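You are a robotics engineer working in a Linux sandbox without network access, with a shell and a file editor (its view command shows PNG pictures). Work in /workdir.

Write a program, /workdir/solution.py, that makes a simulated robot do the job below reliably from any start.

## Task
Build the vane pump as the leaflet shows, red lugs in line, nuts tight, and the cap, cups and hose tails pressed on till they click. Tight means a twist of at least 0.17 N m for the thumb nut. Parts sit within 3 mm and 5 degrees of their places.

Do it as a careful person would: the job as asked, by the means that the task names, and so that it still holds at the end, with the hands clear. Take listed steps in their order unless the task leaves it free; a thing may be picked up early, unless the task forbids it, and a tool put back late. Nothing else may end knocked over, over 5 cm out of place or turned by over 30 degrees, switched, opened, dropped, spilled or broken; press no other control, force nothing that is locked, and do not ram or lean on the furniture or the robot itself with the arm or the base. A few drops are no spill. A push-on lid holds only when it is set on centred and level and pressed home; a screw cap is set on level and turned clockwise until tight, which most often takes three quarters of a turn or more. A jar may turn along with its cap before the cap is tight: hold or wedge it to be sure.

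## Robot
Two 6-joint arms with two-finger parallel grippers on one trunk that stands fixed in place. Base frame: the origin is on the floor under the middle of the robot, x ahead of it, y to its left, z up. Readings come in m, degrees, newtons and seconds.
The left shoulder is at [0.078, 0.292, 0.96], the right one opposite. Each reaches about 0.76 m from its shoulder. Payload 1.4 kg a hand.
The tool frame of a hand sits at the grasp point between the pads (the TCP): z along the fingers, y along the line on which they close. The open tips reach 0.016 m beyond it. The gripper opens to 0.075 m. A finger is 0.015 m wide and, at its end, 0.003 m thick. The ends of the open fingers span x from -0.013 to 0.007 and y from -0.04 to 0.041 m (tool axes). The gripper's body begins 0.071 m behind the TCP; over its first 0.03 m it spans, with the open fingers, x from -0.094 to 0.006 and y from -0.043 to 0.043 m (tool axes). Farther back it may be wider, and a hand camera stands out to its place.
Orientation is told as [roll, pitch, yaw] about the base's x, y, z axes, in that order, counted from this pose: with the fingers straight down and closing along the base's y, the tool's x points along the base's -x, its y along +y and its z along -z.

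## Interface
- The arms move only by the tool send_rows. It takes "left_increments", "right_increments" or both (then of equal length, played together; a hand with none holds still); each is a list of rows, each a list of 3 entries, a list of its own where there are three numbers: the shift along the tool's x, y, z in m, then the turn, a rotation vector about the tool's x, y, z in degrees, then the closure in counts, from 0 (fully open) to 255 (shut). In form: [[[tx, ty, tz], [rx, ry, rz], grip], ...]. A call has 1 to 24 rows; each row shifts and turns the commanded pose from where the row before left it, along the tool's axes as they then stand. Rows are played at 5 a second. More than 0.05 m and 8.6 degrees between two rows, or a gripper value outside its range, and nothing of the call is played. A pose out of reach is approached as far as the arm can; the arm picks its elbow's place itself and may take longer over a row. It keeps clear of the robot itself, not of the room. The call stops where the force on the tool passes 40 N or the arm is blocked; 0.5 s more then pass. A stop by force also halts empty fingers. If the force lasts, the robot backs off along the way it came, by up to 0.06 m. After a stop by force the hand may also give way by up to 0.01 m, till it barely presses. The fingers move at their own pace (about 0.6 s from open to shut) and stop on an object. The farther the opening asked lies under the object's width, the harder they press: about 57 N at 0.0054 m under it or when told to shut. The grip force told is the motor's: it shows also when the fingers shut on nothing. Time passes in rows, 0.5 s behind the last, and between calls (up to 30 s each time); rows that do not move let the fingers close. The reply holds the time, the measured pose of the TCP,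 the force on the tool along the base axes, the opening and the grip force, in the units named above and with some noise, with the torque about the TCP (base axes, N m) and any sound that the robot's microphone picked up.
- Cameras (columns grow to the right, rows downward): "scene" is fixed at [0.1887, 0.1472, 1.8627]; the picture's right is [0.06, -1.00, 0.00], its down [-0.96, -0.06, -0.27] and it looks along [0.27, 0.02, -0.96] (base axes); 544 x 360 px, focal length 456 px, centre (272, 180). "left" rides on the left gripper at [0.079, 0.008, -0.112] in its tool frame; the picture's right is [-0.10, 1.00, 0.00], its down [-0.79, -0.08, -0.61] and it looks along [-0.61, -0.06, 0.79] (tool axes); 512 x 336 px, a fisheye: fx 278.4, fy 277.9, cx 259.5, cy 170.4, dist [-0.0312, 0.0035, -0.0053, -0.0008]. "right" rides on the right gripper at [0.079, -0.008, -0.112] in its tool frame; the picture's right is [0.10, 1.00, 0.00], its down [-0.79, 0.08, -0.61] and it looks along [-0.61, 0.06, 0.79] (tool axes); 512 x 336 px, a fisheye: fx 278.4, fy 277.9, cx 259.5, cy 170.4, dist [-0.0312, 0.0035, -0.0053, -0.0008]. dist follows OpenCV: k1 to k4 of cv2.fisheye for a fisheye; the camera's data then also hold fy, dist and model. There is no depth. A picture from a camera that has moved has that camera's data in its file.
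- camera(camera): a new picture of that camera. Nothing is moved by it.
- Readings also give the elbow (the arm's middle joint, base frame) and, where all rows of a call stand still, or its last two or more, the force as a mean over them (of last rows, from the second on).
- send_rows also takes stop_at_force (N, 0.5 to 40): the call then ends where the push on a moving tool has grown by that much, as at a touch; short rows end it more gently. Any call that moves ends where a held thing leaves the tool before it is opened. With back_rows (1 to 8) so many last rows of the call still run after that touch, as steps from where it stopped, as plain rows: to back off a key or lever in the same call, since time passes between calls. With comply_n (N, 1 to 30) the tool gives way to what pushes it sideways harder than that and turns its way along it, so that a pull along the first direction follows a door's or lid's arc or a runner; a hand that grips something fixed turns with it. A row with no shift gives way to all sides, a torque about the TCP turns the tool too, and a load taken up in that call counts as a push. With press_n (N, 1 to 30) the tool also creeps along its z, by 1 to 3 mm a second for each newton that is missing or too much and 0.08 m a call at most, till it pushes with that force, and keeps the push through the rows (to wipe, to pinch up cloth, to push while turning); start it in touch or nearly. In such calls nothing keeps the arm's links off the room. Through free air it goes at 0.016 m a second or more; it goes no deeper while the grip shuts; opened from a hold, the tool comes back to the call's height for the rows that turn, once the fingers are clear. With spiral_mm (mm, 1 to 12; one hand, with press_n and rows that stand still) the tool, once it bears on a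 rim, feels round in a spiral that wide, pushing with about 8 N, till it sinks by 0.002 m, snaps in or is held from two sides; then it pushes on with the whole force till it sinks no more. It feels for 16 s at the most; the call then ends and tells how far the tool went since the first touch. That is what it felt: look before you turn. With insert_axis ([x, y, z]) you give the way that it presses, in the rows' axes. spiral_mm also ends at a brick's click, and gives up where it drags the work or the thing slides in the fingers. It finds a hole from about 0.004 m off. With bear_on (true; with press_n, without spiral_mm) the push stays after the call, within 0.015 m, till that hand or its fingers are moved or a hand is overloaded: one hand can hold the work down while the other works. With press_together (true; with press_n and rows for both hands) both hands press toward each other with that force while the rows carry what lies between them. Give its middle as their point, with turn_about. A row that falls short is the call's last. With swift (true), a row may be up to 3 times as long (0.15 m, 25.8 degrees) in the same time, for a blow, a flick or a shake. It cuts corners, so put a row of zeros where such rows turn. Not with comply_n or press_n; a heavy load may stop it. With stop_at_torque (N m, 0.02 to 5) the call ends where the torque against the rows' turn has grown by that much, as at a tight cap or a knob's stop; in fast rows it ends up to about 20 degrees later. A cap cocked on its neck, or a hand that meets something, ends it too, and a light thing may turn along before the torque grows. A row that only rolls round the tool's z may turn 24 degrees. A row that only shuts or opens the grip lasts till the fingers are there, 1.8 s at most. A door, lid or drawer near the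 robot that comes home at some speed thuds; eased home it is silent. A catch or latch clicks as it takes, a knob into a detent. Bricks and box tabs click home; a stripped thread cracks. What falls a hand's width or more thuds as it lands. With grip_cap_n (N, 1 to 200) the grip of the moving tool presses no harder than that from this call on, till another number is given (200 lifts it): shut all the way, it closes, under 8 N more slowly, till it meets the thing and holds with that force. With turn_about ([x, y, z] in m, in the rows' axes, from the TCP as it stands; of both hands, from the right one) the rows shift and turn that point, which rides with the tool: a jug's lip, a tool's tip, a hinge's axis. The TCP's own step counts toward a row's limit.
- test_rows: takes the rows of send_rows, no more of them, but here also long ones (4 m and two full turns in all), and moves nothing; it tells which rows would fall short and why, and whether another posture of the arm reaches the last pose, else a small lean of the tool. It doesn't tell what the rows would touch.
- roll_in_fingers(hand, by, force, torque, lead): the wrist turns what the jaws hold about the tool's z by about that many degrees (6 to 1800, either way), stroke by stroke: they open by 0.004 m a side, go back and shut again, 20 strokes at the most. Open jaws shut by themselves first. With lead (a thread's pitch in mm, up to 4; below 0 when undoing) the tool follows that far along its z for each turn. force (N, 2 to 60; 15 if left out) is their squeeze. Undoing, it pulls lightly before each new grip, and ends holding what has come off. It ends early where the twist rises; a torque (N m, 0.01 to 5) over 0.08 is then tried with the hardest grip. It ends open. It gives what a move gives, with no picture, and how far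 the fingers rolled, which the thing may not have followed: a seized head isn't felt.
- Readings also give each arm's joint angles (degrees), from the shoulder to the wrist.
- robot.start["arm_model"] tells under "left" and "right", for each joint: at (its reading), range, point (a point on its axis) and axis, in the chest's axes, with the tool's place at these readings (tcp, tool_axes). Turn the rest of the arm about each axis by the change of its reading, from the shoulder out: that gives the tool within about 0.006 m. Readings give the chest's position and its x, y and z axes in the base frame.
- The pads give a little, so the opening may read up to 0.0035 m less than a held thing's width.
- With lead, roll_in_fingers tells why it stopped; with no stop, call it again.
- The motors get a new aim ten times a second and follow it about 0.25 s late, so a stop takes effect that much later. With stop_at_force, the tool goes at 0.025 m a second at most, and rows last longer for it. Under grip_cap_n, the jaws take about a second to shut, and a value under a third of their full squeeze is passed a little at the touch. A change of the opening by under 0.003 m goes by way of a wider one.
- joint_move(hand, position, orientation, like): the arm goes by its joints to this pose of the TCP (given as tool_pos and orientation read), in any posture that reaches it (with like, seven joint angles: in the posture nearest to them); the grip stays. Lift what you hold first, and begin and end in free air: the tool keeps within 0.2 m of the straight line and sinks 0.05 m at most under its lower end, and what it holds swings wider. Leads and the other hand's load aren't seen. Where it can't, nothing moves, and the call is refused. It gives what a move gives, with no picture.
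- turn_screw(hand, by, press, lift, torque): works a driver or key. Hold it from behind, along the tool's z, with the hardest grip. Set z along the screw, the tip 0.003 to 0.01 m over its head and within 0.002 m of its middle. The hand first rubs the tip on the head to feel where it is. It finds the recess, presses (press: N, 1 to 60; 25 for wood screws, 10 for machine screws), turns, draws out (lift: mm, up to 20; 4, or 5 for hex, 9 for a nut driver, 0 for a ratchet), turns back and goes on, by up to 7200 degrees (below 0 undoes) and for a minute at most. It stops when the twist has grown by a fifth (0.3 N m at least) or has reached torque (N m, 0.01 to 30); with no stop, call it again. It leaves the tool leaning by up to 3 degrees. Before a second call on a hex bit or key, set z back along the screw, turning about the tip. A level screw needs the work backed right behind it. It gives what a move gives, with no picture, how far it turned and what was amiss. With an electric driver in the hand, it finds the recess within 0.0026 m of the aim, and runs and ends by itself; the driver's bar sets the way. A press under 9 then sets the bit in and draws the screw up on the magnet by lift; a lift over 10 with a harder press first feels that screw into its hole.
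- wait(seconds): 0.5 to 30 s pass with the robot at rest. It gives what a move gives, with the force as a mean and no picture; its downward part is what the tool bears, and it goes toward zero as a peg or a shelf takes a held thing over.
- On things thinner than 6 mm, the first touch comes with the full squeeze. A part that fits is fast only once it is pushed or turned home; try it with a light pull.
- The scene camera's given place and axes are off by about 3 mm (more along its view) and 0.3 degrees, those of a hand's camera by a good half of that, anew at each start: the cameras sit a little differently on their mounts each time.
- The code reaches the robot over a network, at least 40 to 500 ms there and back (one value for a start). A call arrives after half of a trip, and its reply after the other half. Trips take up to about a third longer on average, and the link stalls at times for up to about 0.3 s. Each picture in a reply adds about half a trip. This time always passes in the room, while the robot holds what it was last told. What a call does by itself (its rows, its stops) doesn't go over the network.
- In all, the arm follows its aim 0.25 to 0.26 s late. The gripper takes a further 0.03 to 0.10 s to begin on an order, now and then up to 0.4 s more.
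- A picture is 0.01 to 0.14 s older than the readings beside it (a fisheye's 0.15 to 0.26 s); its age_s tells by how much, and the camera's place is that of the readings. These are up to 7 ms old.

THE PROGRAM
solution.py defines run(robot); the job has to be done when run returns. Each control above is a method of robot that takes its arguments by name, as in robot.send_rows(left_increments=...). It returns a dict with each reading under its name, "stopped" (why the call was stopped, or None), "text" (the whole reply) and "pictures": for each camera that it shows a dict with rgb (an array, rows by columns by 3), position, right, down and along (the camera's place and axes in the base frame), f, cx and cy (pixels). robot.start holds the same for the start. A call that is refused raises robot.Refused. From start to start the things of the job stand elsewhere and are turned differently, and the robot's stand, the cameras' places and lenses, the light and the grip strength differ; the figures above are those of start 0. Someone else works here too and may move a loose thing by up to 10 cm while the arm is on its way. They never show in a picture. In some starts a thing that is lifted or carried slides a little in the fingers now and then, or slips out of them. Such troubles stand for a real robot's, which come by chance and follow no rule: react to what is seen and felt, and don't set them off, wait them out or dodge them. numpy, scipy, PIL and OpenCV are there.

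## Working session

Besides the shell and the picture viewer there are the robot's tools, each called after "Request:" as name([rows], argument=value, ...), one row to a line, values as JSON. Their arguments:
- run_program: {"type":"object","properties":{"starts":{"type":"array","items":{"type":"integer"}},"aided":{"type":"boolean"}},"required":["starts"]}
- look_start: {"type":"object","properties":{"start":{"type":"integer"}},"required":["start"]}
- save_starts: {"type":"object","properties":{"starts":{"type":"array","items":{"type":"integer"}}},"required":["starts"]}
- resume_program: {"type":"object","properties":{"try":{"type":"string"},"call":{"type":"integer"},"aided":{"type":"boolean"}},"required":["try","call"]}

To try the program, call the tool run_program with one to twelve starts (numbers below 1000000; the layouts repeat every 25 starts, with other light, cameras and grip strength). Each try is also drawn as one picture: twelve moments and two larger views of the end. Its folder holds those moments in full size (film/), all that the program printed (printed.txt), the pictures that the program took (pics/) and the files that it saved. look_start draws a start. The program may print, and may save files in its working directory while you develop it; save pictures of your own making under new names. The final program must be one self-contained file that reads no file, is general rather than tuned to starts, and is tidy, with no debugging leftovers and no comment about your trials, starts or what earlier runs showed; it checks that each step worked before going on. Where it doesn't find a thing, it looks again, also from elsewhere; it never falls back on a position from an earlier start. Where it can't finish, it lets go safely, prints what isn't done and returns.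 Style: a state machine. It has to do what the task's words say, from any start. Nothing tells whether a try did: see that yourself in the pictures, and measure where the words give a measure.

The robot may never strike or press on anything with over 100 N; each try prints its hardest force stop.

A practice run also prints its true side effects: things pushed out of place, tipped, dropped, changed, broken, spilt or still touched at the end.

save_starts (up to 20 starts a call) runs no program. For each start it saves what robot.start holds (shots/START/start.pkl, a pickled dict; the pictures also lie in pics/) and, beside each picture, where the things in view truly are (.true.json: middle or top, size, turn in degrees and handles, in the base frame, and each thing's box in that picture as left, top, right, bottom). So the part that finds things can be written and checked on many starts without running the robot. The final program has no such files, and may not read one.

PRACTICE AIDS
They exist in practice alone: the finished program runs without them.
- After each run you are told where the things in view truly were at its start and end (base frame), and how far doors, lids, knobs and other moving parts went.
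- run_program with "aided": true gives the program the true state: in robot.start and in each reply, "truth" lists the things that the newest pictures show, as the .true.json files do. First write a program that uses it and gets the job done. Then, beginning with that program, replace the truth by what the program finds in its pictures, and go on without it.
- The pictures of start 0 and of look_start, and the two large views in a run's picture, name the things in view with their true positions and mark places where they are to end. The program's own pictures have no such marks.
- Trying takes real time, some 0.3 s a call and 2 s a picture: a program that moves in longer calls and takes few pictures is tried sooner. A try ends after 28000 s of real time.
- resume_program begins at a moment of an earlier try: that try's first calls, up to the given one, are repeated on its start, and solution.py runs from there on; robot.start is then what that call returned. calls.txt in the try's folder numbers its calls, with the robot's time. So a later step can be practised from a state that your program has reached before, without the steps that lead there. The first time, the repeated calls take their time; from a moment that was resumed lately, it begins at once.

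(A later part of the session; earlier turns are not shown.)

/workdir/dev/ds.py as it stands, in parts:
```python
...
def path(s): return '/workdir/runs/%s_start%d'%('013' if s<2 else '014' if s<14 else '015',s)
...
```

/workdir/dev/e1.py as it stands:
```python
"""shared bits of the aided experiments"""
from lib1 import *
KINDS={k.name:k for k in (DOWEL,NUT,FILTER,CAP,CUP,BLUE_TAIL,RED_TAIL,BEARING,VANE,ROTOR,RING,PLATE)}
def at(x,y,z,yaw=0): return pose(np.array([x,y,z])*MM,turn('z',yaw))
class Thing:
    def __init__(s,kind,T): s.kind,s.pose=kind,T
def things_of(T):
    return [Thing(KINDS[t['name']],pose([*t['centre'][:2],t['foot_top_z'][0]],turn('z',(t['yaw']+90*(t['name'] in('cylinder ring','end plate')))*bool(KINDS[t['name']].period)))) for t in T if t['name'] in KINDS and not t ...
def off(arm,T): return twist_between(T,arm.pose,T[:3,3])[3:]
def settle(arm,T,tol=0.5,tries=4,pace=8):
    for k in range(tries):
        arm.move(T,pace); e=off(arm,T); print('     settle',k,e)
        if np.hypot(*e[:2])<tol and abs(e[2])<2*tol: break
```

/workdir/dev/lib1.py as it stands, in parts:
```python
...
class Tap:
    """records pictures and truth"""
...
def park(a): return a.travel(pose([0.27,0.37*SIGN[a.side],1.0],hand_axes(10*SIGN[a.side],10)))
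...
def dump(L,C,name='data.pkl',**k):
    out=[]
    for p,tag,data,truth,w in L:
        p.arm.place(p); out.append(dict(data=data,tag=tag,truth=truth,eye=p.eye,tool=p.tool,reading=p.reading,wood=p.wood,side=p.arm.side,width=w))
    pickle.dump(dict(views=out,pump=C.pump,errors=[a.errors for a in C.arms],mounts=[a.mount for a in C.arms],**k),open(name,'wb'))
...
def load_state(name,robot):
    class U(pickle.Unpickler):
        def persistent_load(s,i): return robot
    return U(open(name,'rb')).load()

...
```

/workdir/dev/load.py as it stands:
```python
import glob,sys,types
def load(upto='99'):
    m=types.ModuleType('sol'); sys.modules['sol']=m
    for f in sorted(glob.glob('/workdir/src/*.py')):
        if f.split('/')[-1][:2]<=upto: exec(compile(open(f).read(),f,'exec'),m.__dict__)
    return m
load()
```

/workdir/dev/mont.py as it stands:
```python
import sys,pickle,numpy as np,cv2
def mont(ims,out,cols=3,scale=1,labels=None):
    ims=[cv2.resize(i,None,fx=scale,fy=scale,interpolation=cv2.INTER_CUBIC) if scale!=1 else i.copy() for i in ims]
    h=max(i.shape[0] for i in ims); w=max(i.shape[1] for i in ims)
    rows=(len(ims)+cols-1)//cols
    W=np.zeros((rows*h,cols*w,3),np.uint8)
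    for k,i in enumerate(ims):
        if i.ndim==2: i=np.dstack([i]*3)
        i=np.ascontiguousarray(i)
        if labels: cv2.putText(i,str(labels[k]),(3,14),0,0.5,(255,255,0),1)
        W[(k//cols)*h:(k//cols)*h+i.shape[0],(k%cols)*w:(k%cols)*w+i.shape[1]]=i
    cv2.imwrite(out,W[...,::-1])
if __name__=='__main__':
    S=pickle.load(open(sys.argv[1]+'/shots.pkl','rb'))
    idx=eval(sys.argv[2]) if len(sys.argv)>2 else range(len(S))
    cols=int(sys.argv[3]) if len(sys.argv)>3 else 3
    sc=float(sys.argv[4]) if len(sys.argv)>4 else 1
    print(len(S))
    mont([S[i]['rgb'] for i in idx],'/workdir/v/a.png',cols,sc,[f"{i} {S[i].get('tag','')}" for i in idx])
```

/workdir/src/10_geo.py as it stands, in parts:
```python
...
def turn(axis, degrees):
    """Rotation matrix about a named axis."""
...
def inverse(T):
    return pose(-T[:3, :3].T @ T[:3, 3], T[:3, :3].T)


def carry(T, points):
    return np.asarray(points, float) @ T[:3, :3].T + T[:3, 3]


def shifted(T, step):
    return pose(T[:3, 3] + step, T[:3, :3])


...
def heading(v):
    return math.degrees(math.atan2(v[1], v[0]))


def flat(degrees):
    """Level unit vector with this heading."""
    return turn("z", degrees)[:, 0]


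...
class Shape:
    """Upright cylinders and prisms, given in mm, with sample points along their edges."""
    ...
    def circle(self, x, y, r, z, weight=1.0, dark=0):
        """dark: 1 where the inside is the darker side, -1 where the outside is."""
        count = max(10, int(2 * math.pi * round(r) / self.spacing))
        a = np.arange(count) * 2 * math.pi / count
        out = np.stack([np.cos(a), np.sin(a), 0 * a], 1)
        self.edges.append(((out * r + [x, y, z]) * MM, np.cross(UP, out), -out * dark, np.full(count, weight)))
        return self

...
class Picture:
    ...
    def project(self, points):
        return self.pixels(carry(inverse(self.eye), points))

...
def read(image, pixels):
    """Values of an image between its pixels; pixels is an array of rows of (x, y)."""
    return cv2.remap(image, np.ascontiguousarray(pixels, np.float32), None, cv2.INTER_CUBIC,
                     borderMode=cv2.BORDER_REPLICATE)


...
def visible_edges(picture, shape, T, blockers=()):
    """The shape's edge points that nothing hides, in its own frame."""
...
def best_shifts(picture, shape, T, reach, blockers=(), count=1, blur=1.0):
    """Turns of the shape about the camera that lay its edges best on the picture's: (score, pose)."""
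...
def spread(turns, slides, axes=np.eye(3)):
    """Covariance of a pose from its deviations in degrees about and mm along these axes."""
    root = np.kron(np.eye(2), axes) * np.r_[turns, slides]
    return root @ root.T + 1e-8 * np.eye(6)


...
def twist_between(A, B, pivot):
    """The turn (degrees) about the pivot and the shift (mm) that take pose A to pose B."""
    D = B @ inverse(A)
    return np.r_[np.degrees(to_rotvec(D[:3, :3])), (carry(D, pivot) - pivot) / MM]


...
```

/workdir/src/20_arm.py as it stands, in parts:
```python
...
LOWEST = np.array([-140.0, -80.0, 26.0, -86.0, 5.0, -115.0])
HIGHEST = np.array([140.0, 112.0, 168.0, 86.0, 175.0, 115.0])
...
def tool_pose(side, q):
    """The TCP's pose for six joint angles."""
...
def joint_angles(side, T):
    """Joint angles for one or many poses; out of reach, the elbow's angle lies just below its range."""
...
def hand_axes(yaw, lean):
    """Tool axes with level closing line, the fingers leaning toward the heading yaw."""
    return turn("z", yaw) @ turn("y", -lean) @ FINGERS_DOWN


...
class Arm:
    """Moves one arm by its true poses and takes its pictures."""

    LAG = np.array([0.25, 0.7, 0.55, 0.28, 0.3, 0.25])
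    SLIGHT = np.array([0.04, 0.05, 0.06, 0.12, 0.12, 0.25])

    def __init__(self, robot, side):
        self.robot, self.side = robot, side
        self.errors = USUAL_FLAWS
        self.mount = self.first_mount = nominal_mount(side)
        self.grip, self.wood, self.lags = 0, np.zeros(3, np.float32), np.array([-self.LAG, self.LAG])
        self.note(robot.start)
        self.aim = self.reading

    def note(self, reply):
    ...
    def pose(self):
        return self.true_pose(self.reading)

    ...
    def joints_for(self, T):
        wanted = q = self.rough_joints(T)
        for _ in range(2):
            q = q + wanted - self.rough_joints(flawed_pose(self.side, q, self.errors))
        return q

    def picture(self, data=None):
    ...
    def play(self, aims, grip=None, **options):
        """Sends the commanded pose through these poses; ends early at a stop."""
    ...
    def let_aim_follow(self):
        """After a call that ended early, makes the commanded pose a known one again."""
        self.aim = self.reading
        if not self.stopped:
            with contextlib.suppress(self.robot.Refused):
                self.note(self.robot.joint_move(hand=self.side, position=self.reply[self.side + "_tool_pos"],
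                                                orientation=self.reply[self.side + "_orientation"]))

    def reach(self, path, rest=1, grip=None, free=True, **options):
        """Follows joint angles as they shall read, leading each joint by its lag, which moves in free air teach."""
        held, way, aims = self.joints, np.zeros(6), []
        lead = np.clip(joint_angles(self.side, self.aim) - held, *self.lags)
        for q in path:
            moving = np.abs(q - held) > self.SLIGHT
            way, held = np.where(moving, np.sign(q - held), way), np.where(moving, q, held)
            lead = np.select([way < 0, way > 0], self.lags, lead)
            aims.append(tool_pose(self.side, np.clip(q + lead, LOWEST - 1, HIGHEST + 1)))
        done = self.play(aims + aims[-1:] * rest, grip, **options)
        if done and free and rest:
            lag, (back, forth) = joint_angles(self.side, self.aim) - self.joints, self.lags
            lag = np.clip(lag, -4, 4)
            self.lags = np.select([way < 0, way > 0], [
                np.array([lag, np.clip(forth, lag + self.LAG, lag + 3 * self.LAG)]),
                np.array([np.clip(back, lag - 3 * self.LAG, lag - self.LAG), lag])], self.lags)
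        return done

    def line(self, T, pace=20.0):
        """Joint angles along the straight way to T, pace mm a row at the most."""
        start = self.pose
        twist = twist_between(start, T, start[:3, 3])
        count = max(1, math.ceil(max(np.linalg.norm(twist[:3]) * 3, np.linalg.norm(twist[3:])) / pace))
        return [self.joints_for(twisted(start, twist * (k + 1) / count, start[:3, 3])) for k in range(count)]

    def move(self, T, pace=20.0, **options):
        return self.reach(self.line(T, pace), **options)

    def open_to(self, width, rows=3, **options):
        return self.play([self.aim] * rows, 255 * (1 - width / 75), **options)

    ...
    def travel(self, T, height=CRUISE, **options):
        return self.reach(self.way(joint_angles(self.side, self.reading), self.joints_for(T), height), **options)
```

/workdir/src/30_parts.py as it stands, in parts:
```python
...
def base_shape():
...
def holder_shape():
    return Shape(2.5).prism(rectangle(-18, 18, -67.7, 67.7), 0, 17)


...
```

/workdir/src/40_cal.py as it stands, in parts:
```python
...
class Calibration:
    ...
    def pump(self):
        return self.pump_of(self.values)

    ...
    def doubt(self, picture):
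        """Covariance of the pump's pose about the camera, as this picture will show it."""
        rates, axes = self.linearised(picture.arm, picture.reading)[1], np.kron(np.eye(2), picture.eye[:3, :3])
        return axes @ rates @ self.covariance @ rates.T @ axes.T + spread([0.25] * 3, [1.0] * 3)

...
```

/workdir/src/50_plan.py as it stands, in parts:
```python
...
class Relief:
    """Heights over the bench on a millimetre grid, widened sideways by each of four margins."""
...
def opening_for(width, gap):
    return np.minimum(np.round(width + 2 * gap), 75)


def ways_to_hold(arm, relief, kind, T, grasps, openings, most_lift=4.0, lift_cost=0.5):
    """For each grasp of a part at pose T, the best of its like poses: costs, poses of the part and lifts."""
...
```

```bash
cd /workdir; cat > solution.py <<'E'
import sys,os; sys.path.insert(0,'/workdir/dev')
from e1 import *
@logged
def run(robot):
    r=Tap(robot); arms,C,T=load_state('/workdir/runs/019_start21/state.pkl',r); left,right=arms; out=[]
    for a in arms: a.lags=np.array([-a.LAG,a.LAG])
    for a,G in ((right,pose([0.50,-0.05,0.92],hand_axes(25,28))),(left,pose([0.30,0.2,0.88],hand_axes(-20,5)))):
        a.travel(G); q0=a.joints; L=[]
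        for k in [*range(0,15),*range(15,-15,-1),*range(-15,15),*range(15,-1,-3)]:
            q=q0+k*a.LAG*0.2; a.play([tool_pose(a.side,q)]); L.append(np.r_[q-q0,a.joints-q0,a.force,a.torque])
        out.append(np.array(L)); park(a)
    pickle.dump(out,open('st.pkl','wb'))
E
cat > dev/plot.py <<'E'
import numpy as np,cv2
from mont import mont
def plot(series,w=320,h=260,title=''):
    im=np.full((h,w,3),255,np.uint8); X=np.concatenate([s[0] for s in series]); Y=np.concatenate([s[1] for s in series])
    x0,x1,y0,y1=X.min(),X.max()+1e-9,Y.min(),Y.max()+1e-9
    f=lambda x,y:(int(10+(x-x0)/(x1-x0)*(w-20)),int(h-20-(y-y0)/(y1-y0)*(h-40)))
    cv2.line(im,f(x0,0),f(x1,0),(200,200,200)); cv2.line(im,f(0,y0),f(0,y1),(200,200,200))
    for (x,y),c in zip(series,[(200,0,0),(0,0,220),(0,150,0),(200,120,0),(150,0,150),(0,150,150)]*5):
        P=[f(a,b) for a,b in zip(x,y)]
        for p,q in zip(P,P[1:]): cv2.line(im,p,q,c,1,cv2.LINE_AA)
        for p in P: cv2.circle(im,p,2,c,-1)
    cv2.putText(im,'%s x %.2f..%.2f y %.2f..%.2f'%(title,x0,x1,y0,y1),(4,h-5),0,0.4,(0,0,0)); return im
E
```

```text
(no output)
```

Request:
resume_program(try="019_start21", call=43)

```text
start 21: the program ran to its end; ended at 233 s after 166 calls; force stops 0; side effects: none; picture: runs/021_start21/film.png
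truly, at the start (base frame, m): slotted rotor middle [0.302, -0.022, 0.755], turned -81.0 degrees; cylinder ring middle [0.504, 0.246, 0.755], turned 70.0 degrees; end plate middle [0.471, 0.421, 0.75], turned 111.0 degrees; carbon vane middle [0.306, 0.421, 0.763], turned -2.0 degrees; carbon vane middle [0.305, 0.389, 0.763], turned -2.0 degrees; carbon vane middle [0.303, 0.357, 0.763], turned -2.0 degrees; carbon vane middle [0.302, 0.325, 0.763], turned -2.0 degrees; ball bearing middle [0.25, -0.294, 0.744], turned 21.0 degrees; felt filter middle [0.251, -0.128, 0.753], turned 59.0 degrees; felt filter middle [0.309, -0.38, 0.753], turned -70.0 degrees; thumb nut middle [0.262, -0.209, 0.752], turned 109.0 degrees; thumb nut middle [0.596, -0.365, 0.752], turned 136.0 degrees; thumb nut middle [0.611, -0.287, 0.752], turned -83.0 degrees; blue hose tail middle [0.594, 0.037, 0.761], turned 133.0 degrees; red hose tail middle [0.481, -0.206, 0.761], turned 29.0 degrees; bearing cap middle [0.298, 0.094, 0.757], turned -43.0 degrees
truly, at the end (base frame, m): slotted rotor middle [0.302, -0.022, 0.755], turned -81.0 degrees; cylinder ring middle [0.504, 0.246, 0.755], turned 70.0 degrees; end plate middle [0.471, 0.421, 0.75], turned 111.0 degrees; carbon vane middle [0.306, 0.421, 0.763], turned -2.0 degrees; carbon vane middle [0.305, 0.389, 0.763], turned -2.0 degrees; carbon vane middle [0.303, 0.357, 0.763], turned -2.0 degrees; carbon vane middle [0.302, 0.325, 0.763], turned -2.0 degrees; dowel pin middle [0.62, -0.138, 0.754], turned -70.0 degrees; dowel pin middle [0.615, -0.071, 0.754], turned -143.0 degrees; ball bearing middle [0.25, -0.294, 0.744], turned 21.0 degrees; felt filter middle [0.251, -0.128, 0.753], turned 59.0 degrees; felt filter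 middle [0.309, -0.38, 0.753], turned -70.0 degrees; thumb nut middle [0.262, -0.209, 0.752], turned 109.0 degrees; thumb nut middle [0.596, -0.365, 0.752], turned 136.0 degrees; thumb nut middle [0.611, -0.287, 0.752], turned -83.0 degrees; blue hose tail middle [0.594, 0.037, 0.761], turned 133.0 degrees
```

```bash
cd /workdir/dev; python - <<'E'
from plot import *; import pickle,glob
O=pickle.load(open(sorted(glob.glob('/workdir/runs/*'))[-1]+'/st.pkl','rb'))
mont([plot([(L[:,j],L[:,6+j])],title='j%d'%(j+1)) for L in O for j in range(6)],'/workdir/v/a.png',6)
E
```

```text
(no output)
```

View /workdir/v/a.png

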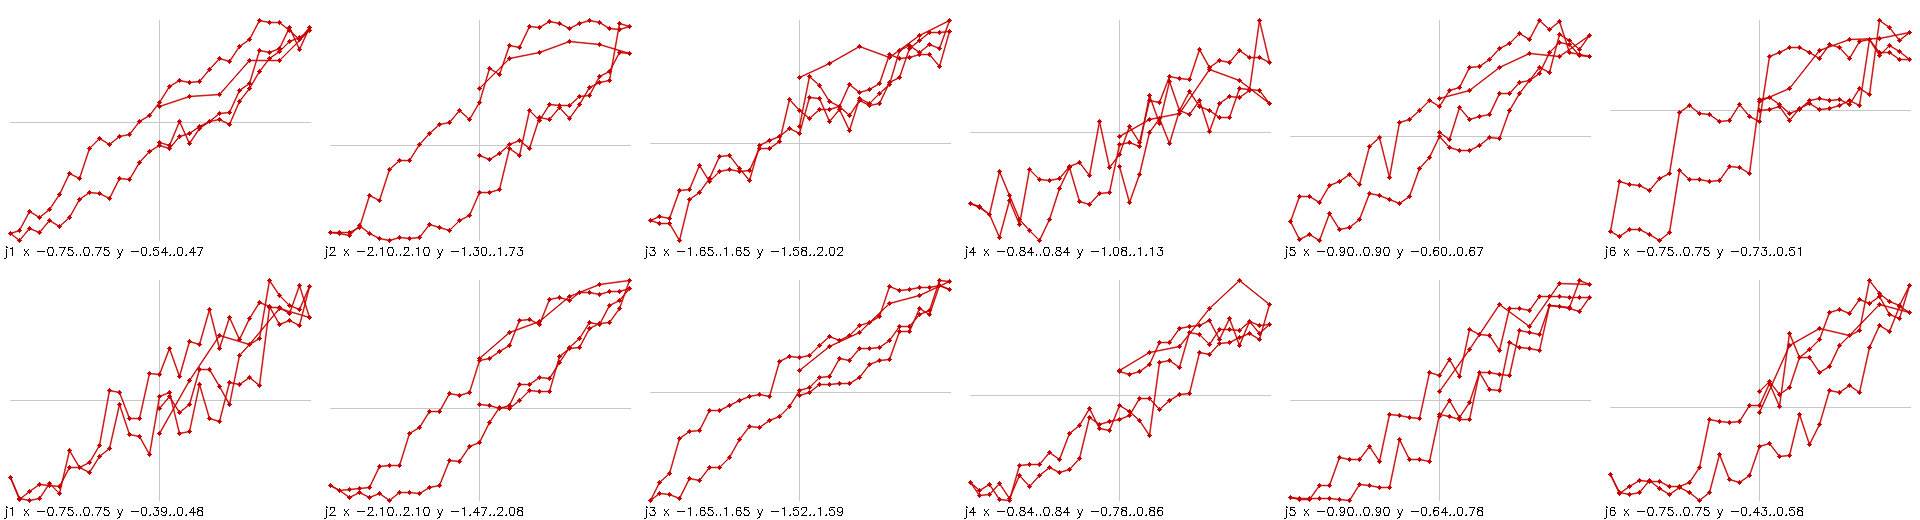

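```bash
cd /workdir/dev; sed -n 8,26p ../runs/021_start21/trace.txt | cut -c1-400; python - <<'E'
from plot import *; import pickle,glob,re
from lib1 import *
d='/workdir/runs/021_start21'
O=pickle.load(open(d+'/st.pkl','rb')); t=open(d+'/trace.txt').read()
B=re.split(r'\n(?=\d+ send_rows)',t); ims=[]
for L,side in zip(O,('right','left')):
    bs=[b for b in B if "'%s_increments': 1}"%side in b.split('\n')[0]]
    Q=np.array([eval(re.search(side+r'_joint angles: (\[.*?\])',b).group(1)) for b in bs]); print(len(Q),len(L)); Q=np.delete(Q,2,1); Q-=Q[0]
    ims+=[plot([(L[:,j],Q[:,j])],title='j%d'%(j+1)) for j in range(6)]
mont(ims,'/workdir/v/a.png',6)
E
```

```text
left_grasp_force: 38.3
left_joint angles: [-18.1, -9.3, 0.0, 107.8, 73.1, 88.5, -7.8]
left_elbow: [0.0382, 0.293, 1.2199]
right_tool_pos: [0.5005, -0.0567, 0.9115]
right_orientation: [0.1, -24.6, 23.4]
right_wrist_force: [-2.8, -1.0, -0.2]
right_wrist_torque: [0.02, 0.0, 0.02]
right_gripper_width: 0.0
right_grasp_force: 34.3
right_joint angles: [29.2, 40.5, 0.0, 66.0, 49.0, 92.4, 5.3]
right_elbow: [0.227, -0.2061, 1.1611]
right joints allow a turn about the tool's z of: [110.0, -120.0]
chest position: [-0.0, 0.0, 0.9598]
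chest axes: [[1.0, 0.0, 0.0], [0.0, 1.0, 0.0], [0.0, 0.0, 1.0]]
2 send_rows {'right_increments': 1}
time: 81.0
left_tool_pos: [0.2689, 0.3699, 0.9994]
left_orientation: [-0.3, -8.6, 10.1]
left_wrist_force: [1.1, 0.3, 1.5]
81 81
81 81
```

View /workdir/v/a.png

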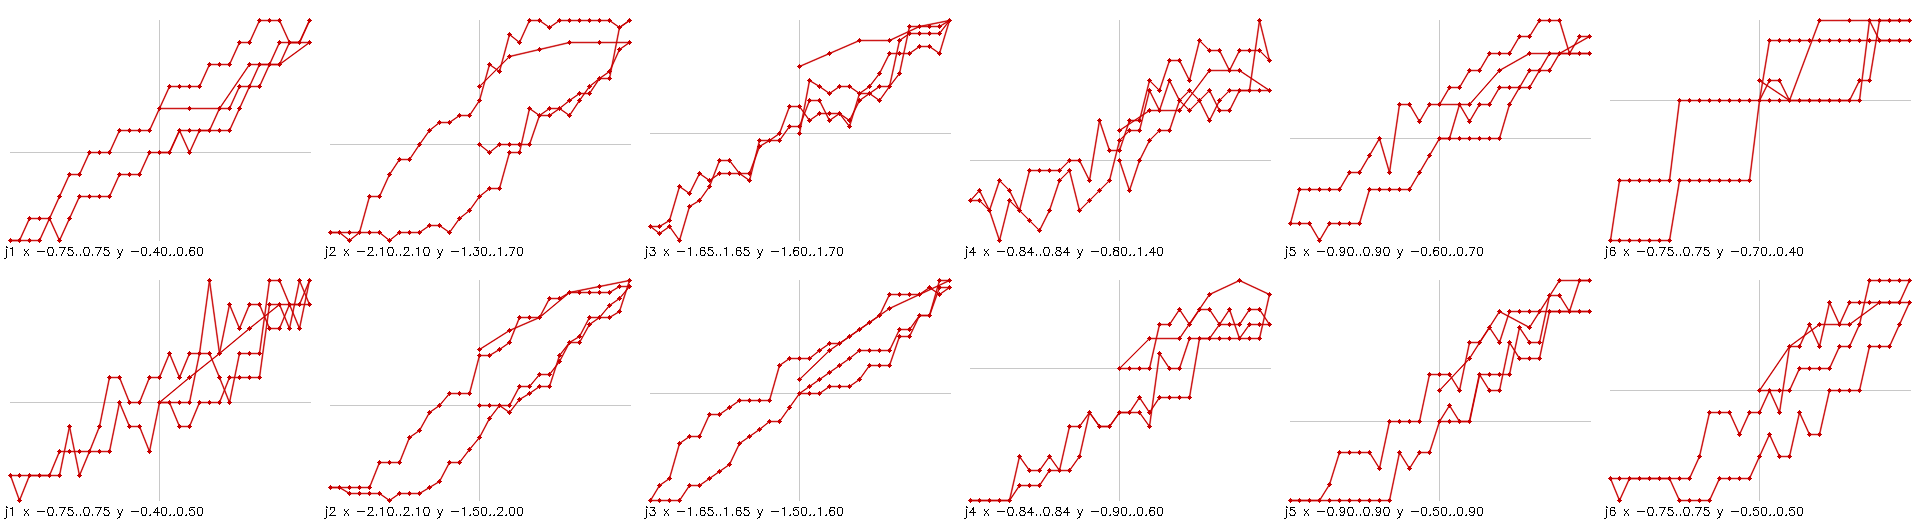

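```bash
cd /workdir; cat > solution.py <<'E'
import sys,os; sys.path.insert(0,'/workdir/dev')
from e1 import *
@logged
def run(robot):
    r=Tap(robot); arms,C,T=load_state('/workdir/runs/019_start21/state.pkl',r); left,right=arms; out=[]
    for a in arms: a.lags=np.array([-a.LAG,a.LAG])
    a=right; G=pose([0.50,-0.05,0.92],hand_axes(25,28)); a.travel(G); A=a.aim; R0=a.reading
    def rec(L): L.append(np.r_[(a.aim[:3,3]-A[:3,3])/MM,(a.reading[:3,3]-R0[:3,3])/MM,a.joints-joint_angles('right',R0),a.reply['time']])
    L=[]; out.append(L)
    for k in range(12): a.play([A]); rec(L)
    for k in range(6): a.play([A]*6); rec(L)
    for k in range(6): a.note(r.wait(seconds=1)); rec(L)
    for step,rest in ((np.array([0,0,-1.]),0),(np.array([0,0,-1.]),3),(flat(25),0),(flat(25),3)):
        a.play([shifted(A,-step*0.01)]*2); a.play([shifted(A,-step*0.005),A,A]); L=[]; out.append(L)
        for k in range(16): a.play([shifted(A,step*k*0.5*MM)]*(1+rest)); rec(L)
    pickle.dump([np.array(L) for L in out],open('st.pkl','wb'))
E
```

```text
(no output)
```

Request:
resume_program(try="019_start21", call=43)

```text
start 21: the program ran to its end; ended at 198 s after 97 calls; force stops 0; side effects: none; picture: runs/022_start21/film.png
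truly, at the start (base frame, m): slotted rotor middle [0.302, -0.022, 0.755], turned -81.0 degrees; cylinder ring middle [0.504, 0.246, 0.755], turned 70.0 degrees; end plate middle [0.471, 0.421, 0.75], turned 111.0 degrees; carbon vane middle [0.306, 0.421, 0.763], turned -2.0 degrees; carbon vane middle [0.305, 0.389, 0.763], turned -2.0 degrees; carbon vane middle [0.303, 0.357, 0.763], turned -2.0 degrees; carbon vane middle [0.302, 0.325, 0.763], turned -2.0 degrees; ball bearing middle [0.25, -0.294, 0.744], turned 21.0 degrees; felt filter middle [0.251, -0.128, 0.753], turned 59.0 degrees; felt filter middle [0.309, -0.38, 0.753], turned -70.0 degrees; thumb nut middle [0.262, -0.209, 0.752], turned 109.0 degrees; thumb nut middle [0.596, -0.365, 0.752], turned 136.0 degrees; thumb nut middle [0.611, -0.287, 0.752], turned -83.0 degrees; blue hose tail middle [0.594, 0.037, 0.761], turned 133.0 degrees; red hose tail middle [0.481, -0.206, 0.761], turned 29.0 degrees; bearing cap middle [0.298, 0.094, 0.757], turned -43.0 degrees
truly, at the end (base frame, m): slotted rotor middle [0.302, -0.022, 0.755], turned -81.0 degrees; cylinder ring middle [0.504, 0.246, 0.755], turned 70.0 degrees; end plate middle [0.471, 0.421, 0.75], turned 111.0 degrees; carbon vane middle [0.306, 0.421, 0.763], turned -2.0 degrees; carbon vane middle [0.305, 0.389, 0.763], turned -2.0 degrees; carbon vane middle [0.303, 0.357, 0.763], turned -2.0 degrees; carbon vane middle [0.302, 0.325, 0.763], turned -2.0 degrees; dowel pin middle [0.62, -0.138, 0.754], turned -70.0 degrees; dowel pin middle [0.615, -0.071, 0.754], turned -143.0 degrees; ball bearing middle [0.25, -0.294, 0.744], turned 21.0 degrees; felt filter middle [0.251, -0.128, 0.753], turned 59.0 degrees; thumb nut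 middle [0.262, -0.209, 0.752], turned 109.0 degrees; thumb nut middle [0.596, -0.365, 0.752], turned 136.0 degrees; thumb nut middle [0.611, -0.287, 0.752], turned -83.0 degrees; blue hose tail middle [0.594, 0.037, 0.761], turned 133.0 degrees; red hose tail middle [0.481, -0.206, 0.761], turned 29.0 degrees
```

```bash
cd /workdir/dev; python - <<'E'
from plot import *; import pickle,glob
O=pickle.load(open(sorted(glob.glob('/workdir/runs/*'))[-1]+'/st.pkl','rb'))
mont([plot([(np.arange(len(L)),L[:,j]) for j in js]) for js in ((3,4,5),(6,7,8,9,10)) for L in O],'/workdir/v/a.png',5)
E
```

```text
(no output)
```

View /workdir/v/a.png

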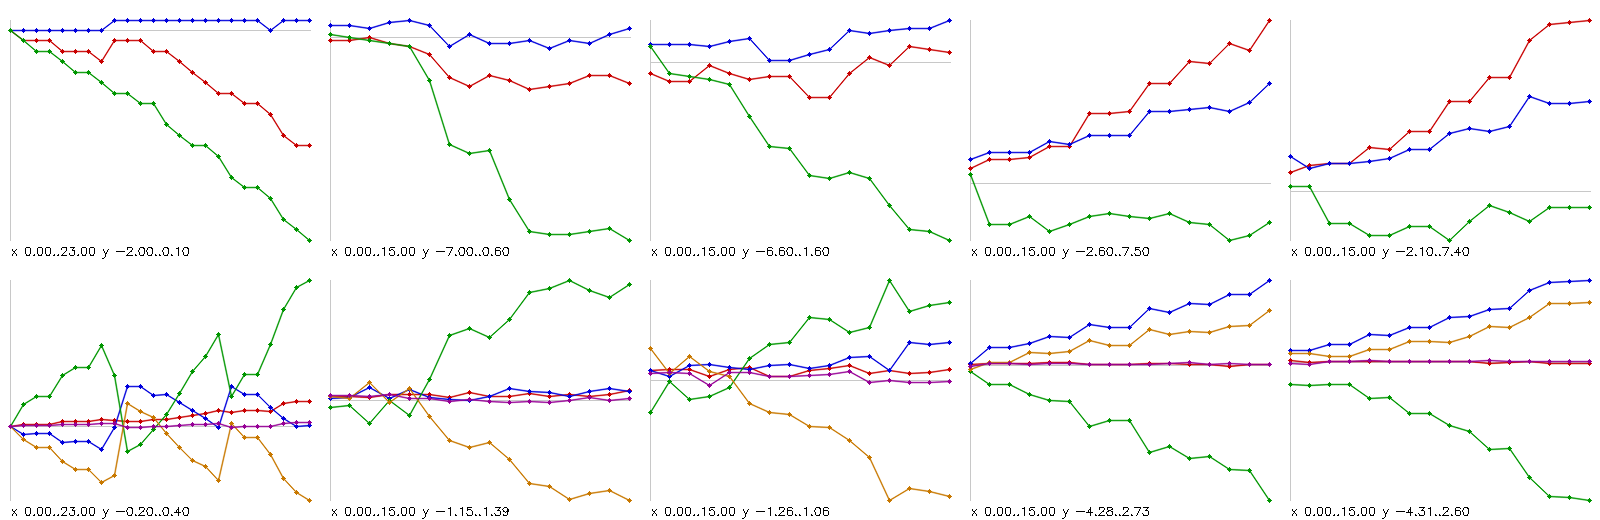

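```bash
cd /workdir
python - <<'E'
p='/workdir/src/20_arm.py'; s=open(p).read()
a=s.index('    def reach(self, path'); b=s.index('    def line(self, T')
s=s[:a]+'''    def reach(self, path, rest=1, grip=None, free=True, **options):
        """Follows joint angles as they shall read, leading each joint by its friction and its sag."""
        held, aims = self.joints, []
        lead = np.clip(joint_angles(self.side, self.aim) - self.sag - held, -self.LAG, self.LAG)
        for q in path:
            moving = np.abs(q - held) > self.SLIGHT
            lead, held = np.where(moving, np.sign(q - held) * self.LAG, lead), np.where(moving, q, held)
            aims.append(tool_pose(self.side, np.clip(q + lead + self.sag, LOWEST - 1, HIGHEST + 1)))
        done = self.play(aims + aims[-1:] * rest, grip, **options)
        if done and free and rest:
            self.sag = np.clip(self.sag + (path[-1] - self.joints) * [0, 0.6, 0.6, 0.6, 0.3, 0], -3, 3)
        return done

'''+s[b:]
s=s.replace("LAG = np.array([0.25, 0.7, 0.55, 0.28, 0.3, 0.25])","LAG = np.array([0.14, 0.55, 0.28, 0.16, 0.16, 0.15])")
s=s.replace("SLIGHT = np.array([0.04, 0.05, 0.06, 0.12, 0.12, 0.25])","SLIGHT = np.array([0.06, 0.15, 0.15, 0.2, 0.2, 0.3])")
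s=s.replace("self.wood, self.lags = 0, np.zeros(3, np.float32), np.array([-self.LAG, self.LAG])","self.wood, self.sag = 0, np.zeros(3, np.float32), np.zeros(6)")
open(p,'w').write(s)
E
cat >> dev/e1.py <<'E'
from ba import draw
SHOTS=[]
def shot(p,items,tag):
    im=cv2.resize(p.rgb,None,fx=2,fy=2,interpolation=cv2.INTER_CUBIC)
    for sh,T in items:
        for u in p.project(carry(T,visible_edges(p,sh,T)[0])): cv2.circle(im,(int((u[0]+.5)*32),int((u[1]+.5)*32)),9,(0,255,0),-1,cv2.LINE_AA,4)
    cv2.putText(im,'%d %s'%(len(SHOTS),tag),(280,30),0,0.8,(255,255,0),2); cv2.imwrite('s%03d.jpg'%len(SHOTS),im[...,::-1]); SHOTS.append(tag)
def joined(solids,frame):
    out=Shape(2.5)
    return out
class W:
    def __init__(s,r,arms,C,things):
        s.r,s.arms,s.C,s.things=r,arms,C,things; s.base=base_shape(); s.fitted=[]; s.extra=[]
        V=[t for t in things if t.kind is VANE]
        if len(V)==4: s.extra.append((holder_shape(),pose([*np.mean([v.pose[:2,3] for v in V],0),TABLE],V[0].pose[:3,:3])))
    def solids(s,but=None): return [(s.base,s.C.pump)]+[(k.shape,s.C.pump@S) for k,S in s.fitted]+[(t.kind.shape,t.pose) for t in s.things if t is not but]+s.extra
    def plan(s,kind,seat,most):
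        best=[]
        for t in [t for t in s.things if t.kind is kind]:
            R=Relief(s.solids(t))
            for a in s.arms:
                c1,l1,u1=ways_to_hold(a,R,kind,t.pose,kind.grasps,opening_for(kind.widths,7),4,0.5)
                c2,l2,u2=ways_to_hold(a,R,kind,s.C.pump@seat,kind.grasps,opening_for(kind.widths,2.5),most,0.1)
                k=(c1+c2).argmin(); best.append((c1[k]+c2[k],t,a,l1[k],shifted(l1[k]@kind.grasps[k],UP*u1[k]*MM),kind.widths[k],l2[k],u2[k]))
        return min(best,key=lambda b:b[0])
    def look(s,a,t,loose,reach,tag):
        p=a.picture(); cov=spread([.3,.3,3 if t.kind.period else .01],[loose,loose,min(loose,1.2)])
        fits=[Fit(p,t.kind.shape,t.pose,cov,None,T,s.extra) for _,T in (best_shifts(p,t.kind.shape,t.pose,reach,s.extra,count=3) if reach else [(0,None)])]
        f=max(fits,key=lambda f:f.support-0.02*f.surprise); print('   look',tag,'%.2f %d'%(f.support,f.seen),twist_between(t.pose,f.pose,t.pose[:3,3])); shot(p,[(t.kind.shape,f.pose)],tag)
        t.pose=pose(f.pose[:3,3],turn('z',heading(f.pose[:,0])))
    def held(s,a,kind,H,p,loose,tag):
        T=p.tool@H; cov=spread(np.array([.7,3,1.5 if kind.period else .7])*loose,np.array([1.2,.4,1.2])*loose,p.tool[:3,:3])
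        f=Fit(p,kind.shape,T,cov,carry(p.tool,PAD),reach=6); print('   held',tag,'%.2f %d'%(f.support,f.seen),np.kron(np.eye(2),p.tool[:3,:3].T)@twist_between(T,f.pose,carry(p.tool,PAD)))
        return inverse(p.tool)@f.pose
    def pick(s,t,a,like,T,w):
        t.pose=like; G=inverse(like)@T; op=opening_for(w,7)
        a.travel(shifted(T,UP*0.05),grip=255*(1-op/75)); s.look(a,t,4,14,'hover')
        for h in (0.02,0): a.move(shifted(t.pose@G,UP*h),10); print('   off',off(a,shifted(t.pose@G,UP*h)))
        s.look(a,t,1.0,0,'at'); P=a.pose; print('   miss',off(a,t.pose@G))
        a.open_to(0,1,grip_cap_n=t.kind.squeeze); print('   closed %.1f %.1f'%(a.width,a.squeeze),off(a,P))
        H=inverse(a.pose)@t.pose; H[1,3]-=carry(H,carry(G,PAD))[1]
        a.move(shifted(a.pose,UP*0.04),10); p=a.picture(); H=s.held(a,t.kind,H,p,1,'lifted'); shot(p,[(t.kind.shape,p.tool@H)],'held'); s.things.remove(t)
        return H
    def sight(s,a,kind,H,tag='over'):
        p=a.picture(); H=s.held(a,kind,H,p,0.6,tag); B=[(k.shape,s.C.pump@S) for k,S in s.fitted]+[(kind.shape,p.tool@H)]
        f=Fit(p,s.base,s.C.pump,s.C.doubt(p)*2,p.eye[:3,3],None,B); print('   pump %.2f %d'%(f.support,f.seen),twist_between(s.C.pump,f.pose,p.tool[:3,3])); shot(p,[(kind.shape,p.tool@H),(s.base,f.pose)],tag)
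        return H,f.pose
    def truth(s,kind,seat):
        P=s.C.pump@seat; c=carry(P,UP*kind.height/2); L=[t for t in s.r.truth if t['name']==kind.name]
        if L: t=min(L,key=lambda t:math.dist(t['centre'],c)); print('   TRUTH',(np.array(t['centre'])-c)/MM,'foot %.0f'%((t['foot_top_z'][0]-TABLE)/MM),'tilt',t['tilt'],'yaw',t['yaw'])
def said(a): return ' / '.join(l for l in a.reply['text'].split('\n') if not l.startswith(('left','right','chest','time')))
E
cat > solution.py <<'E'
import sys,os; sys.path.insert(0,'/workdir/dev')
from e1 import *
@logged
def run(robot):
    r=Tap(robot); arms,C,T=load_state('/workdir/runs/019_start21/state.pkl',r); left,right=arms
    for a in arms: a.sag=np.zeros(6)
    w=W(r,arms,C,things_of(T)); print(C.values[-3:])
    for kind,seat,entry,most in [(DOWEL,at(*DOWELS[0],HOUSING-14),14,6),(DOWEL,at(*DOWELS[1],HOUSING-14),14,6)]:
        cost,t,a,like,G,wd,goal,lift=w.plan(kind,seat,most); print(kind.name,cost,a.side,a.joints_for(G),'call',r.n)
        H=w.pick(t,a,like,G,wd); S=inverse(C.pump)@goal
        a.travel(shifted(goal@inverse(H),UP*(entry+18)*MM),height=0.9); H,P=w.sight(a,kind,H); E=P@S@inverse(H)
        def rel(): return twist_between(P@S,a.pose@H,(P@S)[:3,3])
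        a.move(shifted(E,UP*(entry+4)*MM),7); print('   above',rel(),'call',r.n)
        a.move(shifted(E,UP*(entry-5)*MM),4,free=False); print('   touch',rel(),a.force)
        if rel()[5]>entry-2:
            a.play([a.aim]*2,press_n=8,spiral_mm=4,insert_axis=(a.pose[:3,:3].T@-UP).tolist()); print('   spiral',rel(),a.force,said(a),a.reply['time'])
            a.let_aim_follow()
        a.move(shifted(a.pose,UP*(lift-rel()[5])*MM),4,free=False); print('   down',rel(),a.force)
        a.open_to(wd+5); a.move(shifted(a.pose,UP*0.04),10); p=a.picture(); shot(p,[(kind.shape,P@S)],'after'); w.truth(kind,seat); w.fitted.append((kind,seat))
    park(a)
E
```

```text
(no output)
```

Request:
resume_program(try="019_start21", call=43, aided=true)

```text
start 21: the program ran to its end; ended at 167 s after 37 calls; force stops 0; side effects: none; picture: runs/023_start21/film.png
truly, at the start (base frame, m): slotted rotor middle [0.302, -0.022, 0.755], turned -81.0 degrees; cylinder ring middle [0.504, 0.246, 0.755], turned 70.0 degrees; end plate middle [0.471, 0.421, 0.75], turned 111.0 degrees; carbon vane middle [0.306, 0.421, 0.763], turned -2.0 degrees; carbon vane middle [0.305, 0.389, 0.763], turned -2.0 degrees; carbon vane middle [0.303, 0.357, 0.763], turned -2.0 degrees; carbon vane middle [0.302, 0.325, 0.763], turned -2.0 degrees; ball bearing middle [0.25, -0.294, 0.744], turned 21.0 degrees; felt filter middle [0.251, -0.128, 0.753], turned 59.0 degrees; felt filter middle [0.309, -0.38, 0.753], turned -70.0 degrees; thumb nut middle [0.262, -0.209, 0.752], turned 109.0 degrees; thumb nut middle [0.596, -0.365, 0.752], turned 136.0 degrees; thumb nut middle [0.611, -0.287, 0.752], turned -83.0 degrees; blue hose tail middle [0.594, 0.037, 0.761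], turned 133.0 degrees; red hose tail middle [0.481, -0.206, 0.761], turned 29.0 degrees; bearing cap middle [0.298, 0.094, 0.757], turned -43.0 degrees
truly, at the end (base frame, m): slotted rotor middle [0.302, -0.022, 0.755], turned -81.0 degrees; cylinder ring middle [0.504, 0.246, 0.755], turned 70.0 degrees; end plate middle [0.471, 0.421, 0.75], turned 111.0 degrees; carbon vane middle [0.306, 0.421, 0.763], turned -2.0 degrees; carbon vane middle [0.305, 0.389, 0.763], turned -2.0 degrees; carbon vane middle [0.303, 0.357, 0.763], turned -2.0 degrees; carbon vane middle [0.302, 0.325, 0.763], turned -2.0 degrees; dowel pin middle [0.498, 0.106, 0.762], turned -44.0 degrees; dowel pin middle [0.486, 0.017, 0.796], turned -28.0 degrees; ball bearing middle [0.25, -0.294, 0.744], turned 21.0 degrees; felt filter middle [0.251, -0.128, 0.753], turned 59.0 degrees; felt filter middle [0.309, -0.38, 0.753], turned -70.0 degrees; thumb nut middle [0.262, -0.209, 0.752], turned 109.0 degrees; thumb nut middle [0.596, -0.365, 0.752], turned 136.0 degrees; thumb nut middle [0.611, -0.287, 0.752], turned -83.0 degrees; blue hose tail middle [0.594, 0.037, 0.761], turned 133.0 degrees
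```

```bash
cd /workdir; cat > dev/ss.py <<'E'
import sys,glob,cv2,numpy as np
from mont import mont
d=sys.argv[1] if sys.argv[1]!='.' else sorted(glob.glob('/workdir/runs/*'))[-1]
if not d.startswith('/'): d=glob.glob('/workdir/runs/'+d+'*')[0]
idx=eval(sys.argv[2]); cols=int(sys.argv[3]) if len(sys.argv)>3 else 4; sc=float(sys.argv[4]) if len(sys.argv)>4 else 0.75
box=eval(sys.argv[5]) if len(sys.argv)>5 else (270,0,790,520)
mont([cv2.resize(cv2.imread(d+'/s%03d.jpg'%i)[box[1]:box[3],box[0]:box[2],::-1],None,fx=sc,fy=sc,interpolation=cv2.INTER_AREA) for i in idx],'/workdir/v/a.png',cols)
E
cat $(ls -d runs/* | tail -1)/log.txt | cut -c1-420; cd dev; python ss.py . 'range(10)' 5 0.7
```

```text
[450.71  44.86  -0.05]
dowel pin 1.5088612687314915 right [15.7  67.41 50.58 34.77 90.54  2.27] call 0
   look hover 0.46 61 [-0.01 -0.01  0.   -1.86  1.86 -0.18]
   off [-0.88 -1.66 -1.69]
   off [ 2.63 -0.25  4.64]
   look at 0.48 61 [-0.05 -0.05  0.    0.29  1.13  0.09]
   miss [ 2.34 -1.37  4.55]
   closed 6.6 33.5 [ 0.1   0.1  -0.67]
   held lifted 0.85 27 [-0.36 -0.66  0.27 -0.31  0.49 -0.19]
   held over 0.85 27 [-0.08  0.    0.05 -0.05  0.05 -0.06]
   pump 0.80 393 [-0.01  0.28  0.09 -1.7  -0.18 -1.39]
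   above [-0.15 -0.19  0.13  0.42  0.06 18.33] call 11
   touch [ 0.43 -0.76  0.24  3.29  2.65 16.2 ] [-0.5  0.1  3.3]
   spiral [ 6.56 -6.07 -0.43  8.31  6.98 14.73] [-0.82 -1.03  8.81] the right tool went since the first touch: [0.0003, 0.0001, -0.0008] 113.1
   down [ 7.67 -6.91 -0.34 11.92 11.42  6.87] [-0.2 -0.5  1.4]
   TRUTH [ 26.52  25.22 -29.2 ] foot 17 tilt 90 yaw -44.0
dowel pin 1.874115848609928 right [22.86 62.7  64.45 15.84 95.22  7.73] call 18
   look hover 0.55 61 [ 0.03 -0.    0.   -5.44  2.14 -0.78]
   off [0.49 0.75 3.25]
   off [-0.6  -0.44 -0.73]
   look at 0.51 61 [ 0.03 -0.   -0.    0.4  -0.65 -0.31]
   miss [-1.    0.21 -0.42]
   closed 6.9 43.3 [0.96 0.6  0.63]
   held lifted 0.61 23 [-0.1   0.36  0.08 -0.7   0.12 -0.45]
   held over 0.62 21 [-0.07 -0.87  0.06 -1.45  0.09 -0.77]
   pump 0.85 466 [ 0.19  0.41  0.34 -1.85  1.98 -0.5 ]
   above [ 0.09 -0.1  -0.04 -0.19 -0.42 19.13] call 29
   touch [ 0.6  -0.76  0.1   3.23  2.29 16.53] [ 0.4 -0.9  2.3]
   spiral [  9.02 -11.06   3.9   13.53   5.76  13.24] [-0.35 -0.55  8.57] the right tool went since the first touch: [0.0002, -0.0002, -0.0022] 155.2
   down [ 11.06 -13.79   4.68  22.96  15.84  15.72] [-2.  -0.7  3.7]
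   TRUTH [14.57  8.1   4.8 ] foot 50 tilt 90 yaw -28.0
real 62.605623960494995
```

View /workdir/v/a.png

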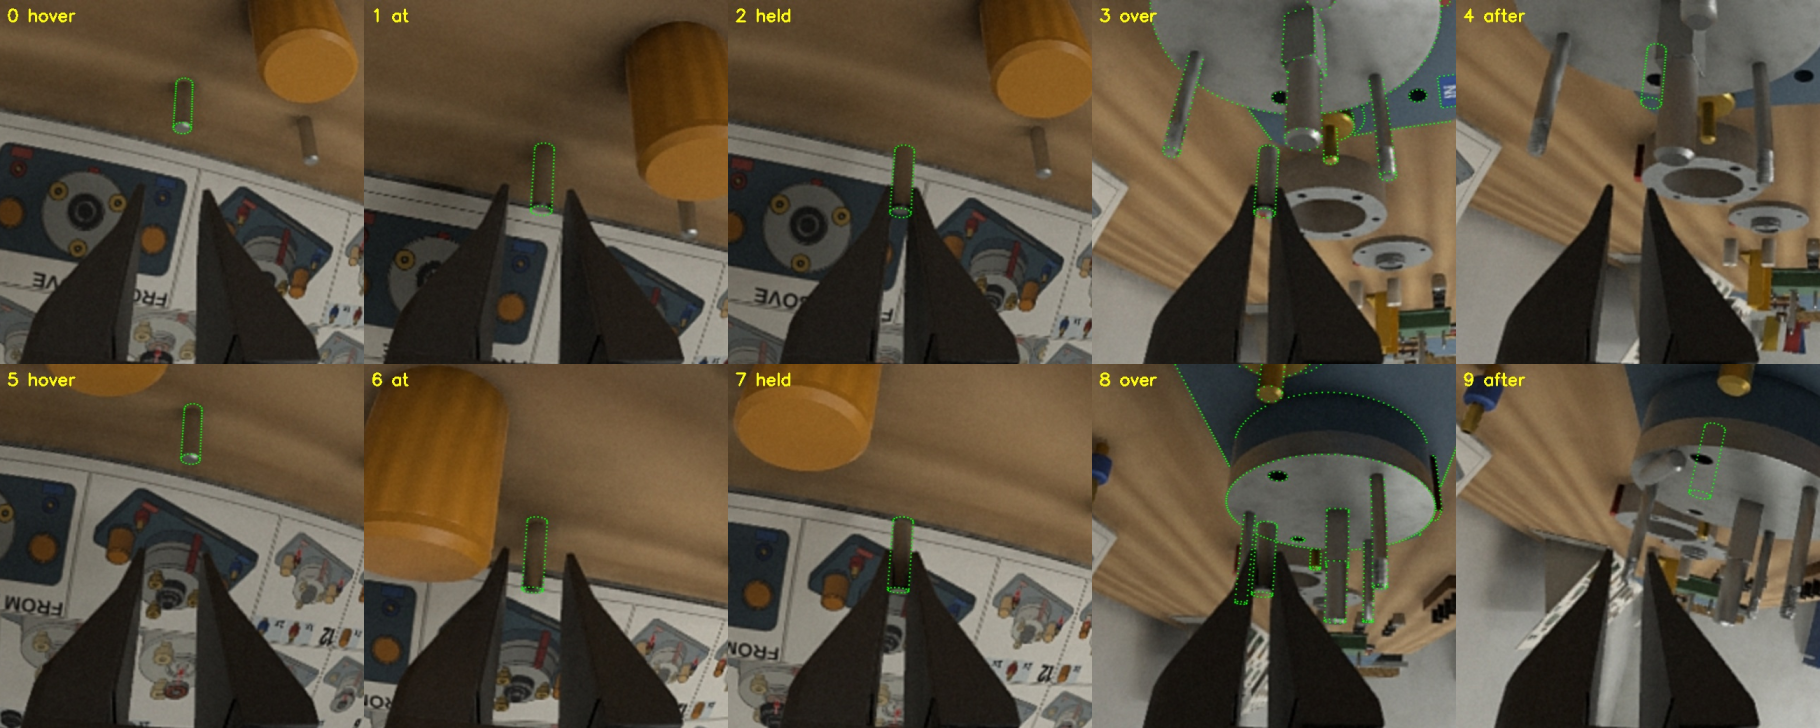

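```bash
cd /workdir/dev; cat > stiff.py <<'E'
from lib1 import *
import re,glob
def jac(side,q):
    T=tool_pose(side,q); return np.array([twist_between(T,tool_pose(side,q+d),T[:3,3]) for d in np.eye(6)*0.01]).T/0.01*np.r_[[1]*3,[MM*180/math.pi]*3][:,None]
X=[];Y=[]
for d in ('021_start21','020_start21','023_start21','018_start9','018_start21'):
    d='/workdir/runs/'+d
    try: L=pickle.load(open(d+'/lags.pkl','rb'))
    except: continue
    t=open(d+'/trace.txt').read(); B=[b for b in re.split(r'\n(?=\d+ [a-z_]+ \{)',t) if 'send_rows' in b[:20]]
    for l in L:
        if not l['ok'] or 'press_n' in l['o']: continue
        s=l['side']; P=tool_pose(s,l['q'])[:3,3]
        for b in B:
            if np.abs(np.array(eval(re.search(s+r'_tool_pos: (\[.*?\])',b).group(1)))-P).max()<2e-5:
                w=np.r_[eval(re.search(s+r'_wrist_torque: (\[.*?\])',b).group(1)),eval(re.search(s+r'_wrist_force: (\[.*?\])',b).group(1))]
                X.append(np.radians(l['aims'][-1]-l['q'])); Y.append(-jac(s,l['q']).T@w); B.remove(b); break
X,Y=np.array(X),np.array(Y); print(len(X))
from plot import *
ims=[]
for j in range(6):
    k,b=np.polyfit(X[:,j],Y[:,j],1); print(j+1,'K %.1f b %.2f rms %.3f'%(k,b,np.std(Y[:,j]-k*X[:,j]-b)))
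    o=np.argsort(X[:,j]); ims.append(plot([(np.degrees(X[o,j]),Y[o,j])],title='j%d'%(j+1)))
mont(ims,'/workdir/v/a.png',6)
E
python stiff.py; grep -A22 'spiral_mm' ../runs/023_start21/trace.txt | grep -v '^left\|chest' | head -16
```

```text
540
1 K 16.6 b -0.03 rms 0.238
2 K 15.8 b -0.03 rms 0.588
3 K 30.5 b 0.05 rms 0.697
4 K -2.2 b -0.04 rms 0.575
5 K 4.2 b 0.01 rms 0.108
6 K 1.7 b -0.00 rms 0.056
13 send_rows {'right_increments': 2, 'press_n': 8, 'spiral_mm': 4, 'insert_axis': [0.5089199914007125, 0.015284197106070582, 0.8606781254752102]}
time: 113.1
right_tool_pos: [0.4771, 0.0751, 0.8177]
right_orientation: [-0.6, -36.1, 58.5]
right_wrist_force: [-1.4, -1.0, 8.5]
right_mean force: [-0.82, -1.03, 8.81]
right_wrist_torque: [0.02, 0.02, 0.03]
right_gripper_width: 0.0066
right_grasp_force: 33.6
right_joint angles: [40.1, 50.2, 0.0, 74.5, 20.4, 79.9, -15.0]
right_elbow: [0.2302, -0.1559, 1.129]
right joints allow a turn about the tool's z of: [140.0, -100.0]
the right tool went since the first touch: [0.0003, 0.0001, -0.0008]
--
31 send_rows {'right_increments': 2, 'press_n': 8, 'spiral_mm': 4, 'insert_axis': [0.647194794876857, 0.007946607044320559, 0.7622832471731136]}
time: 155.2
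```

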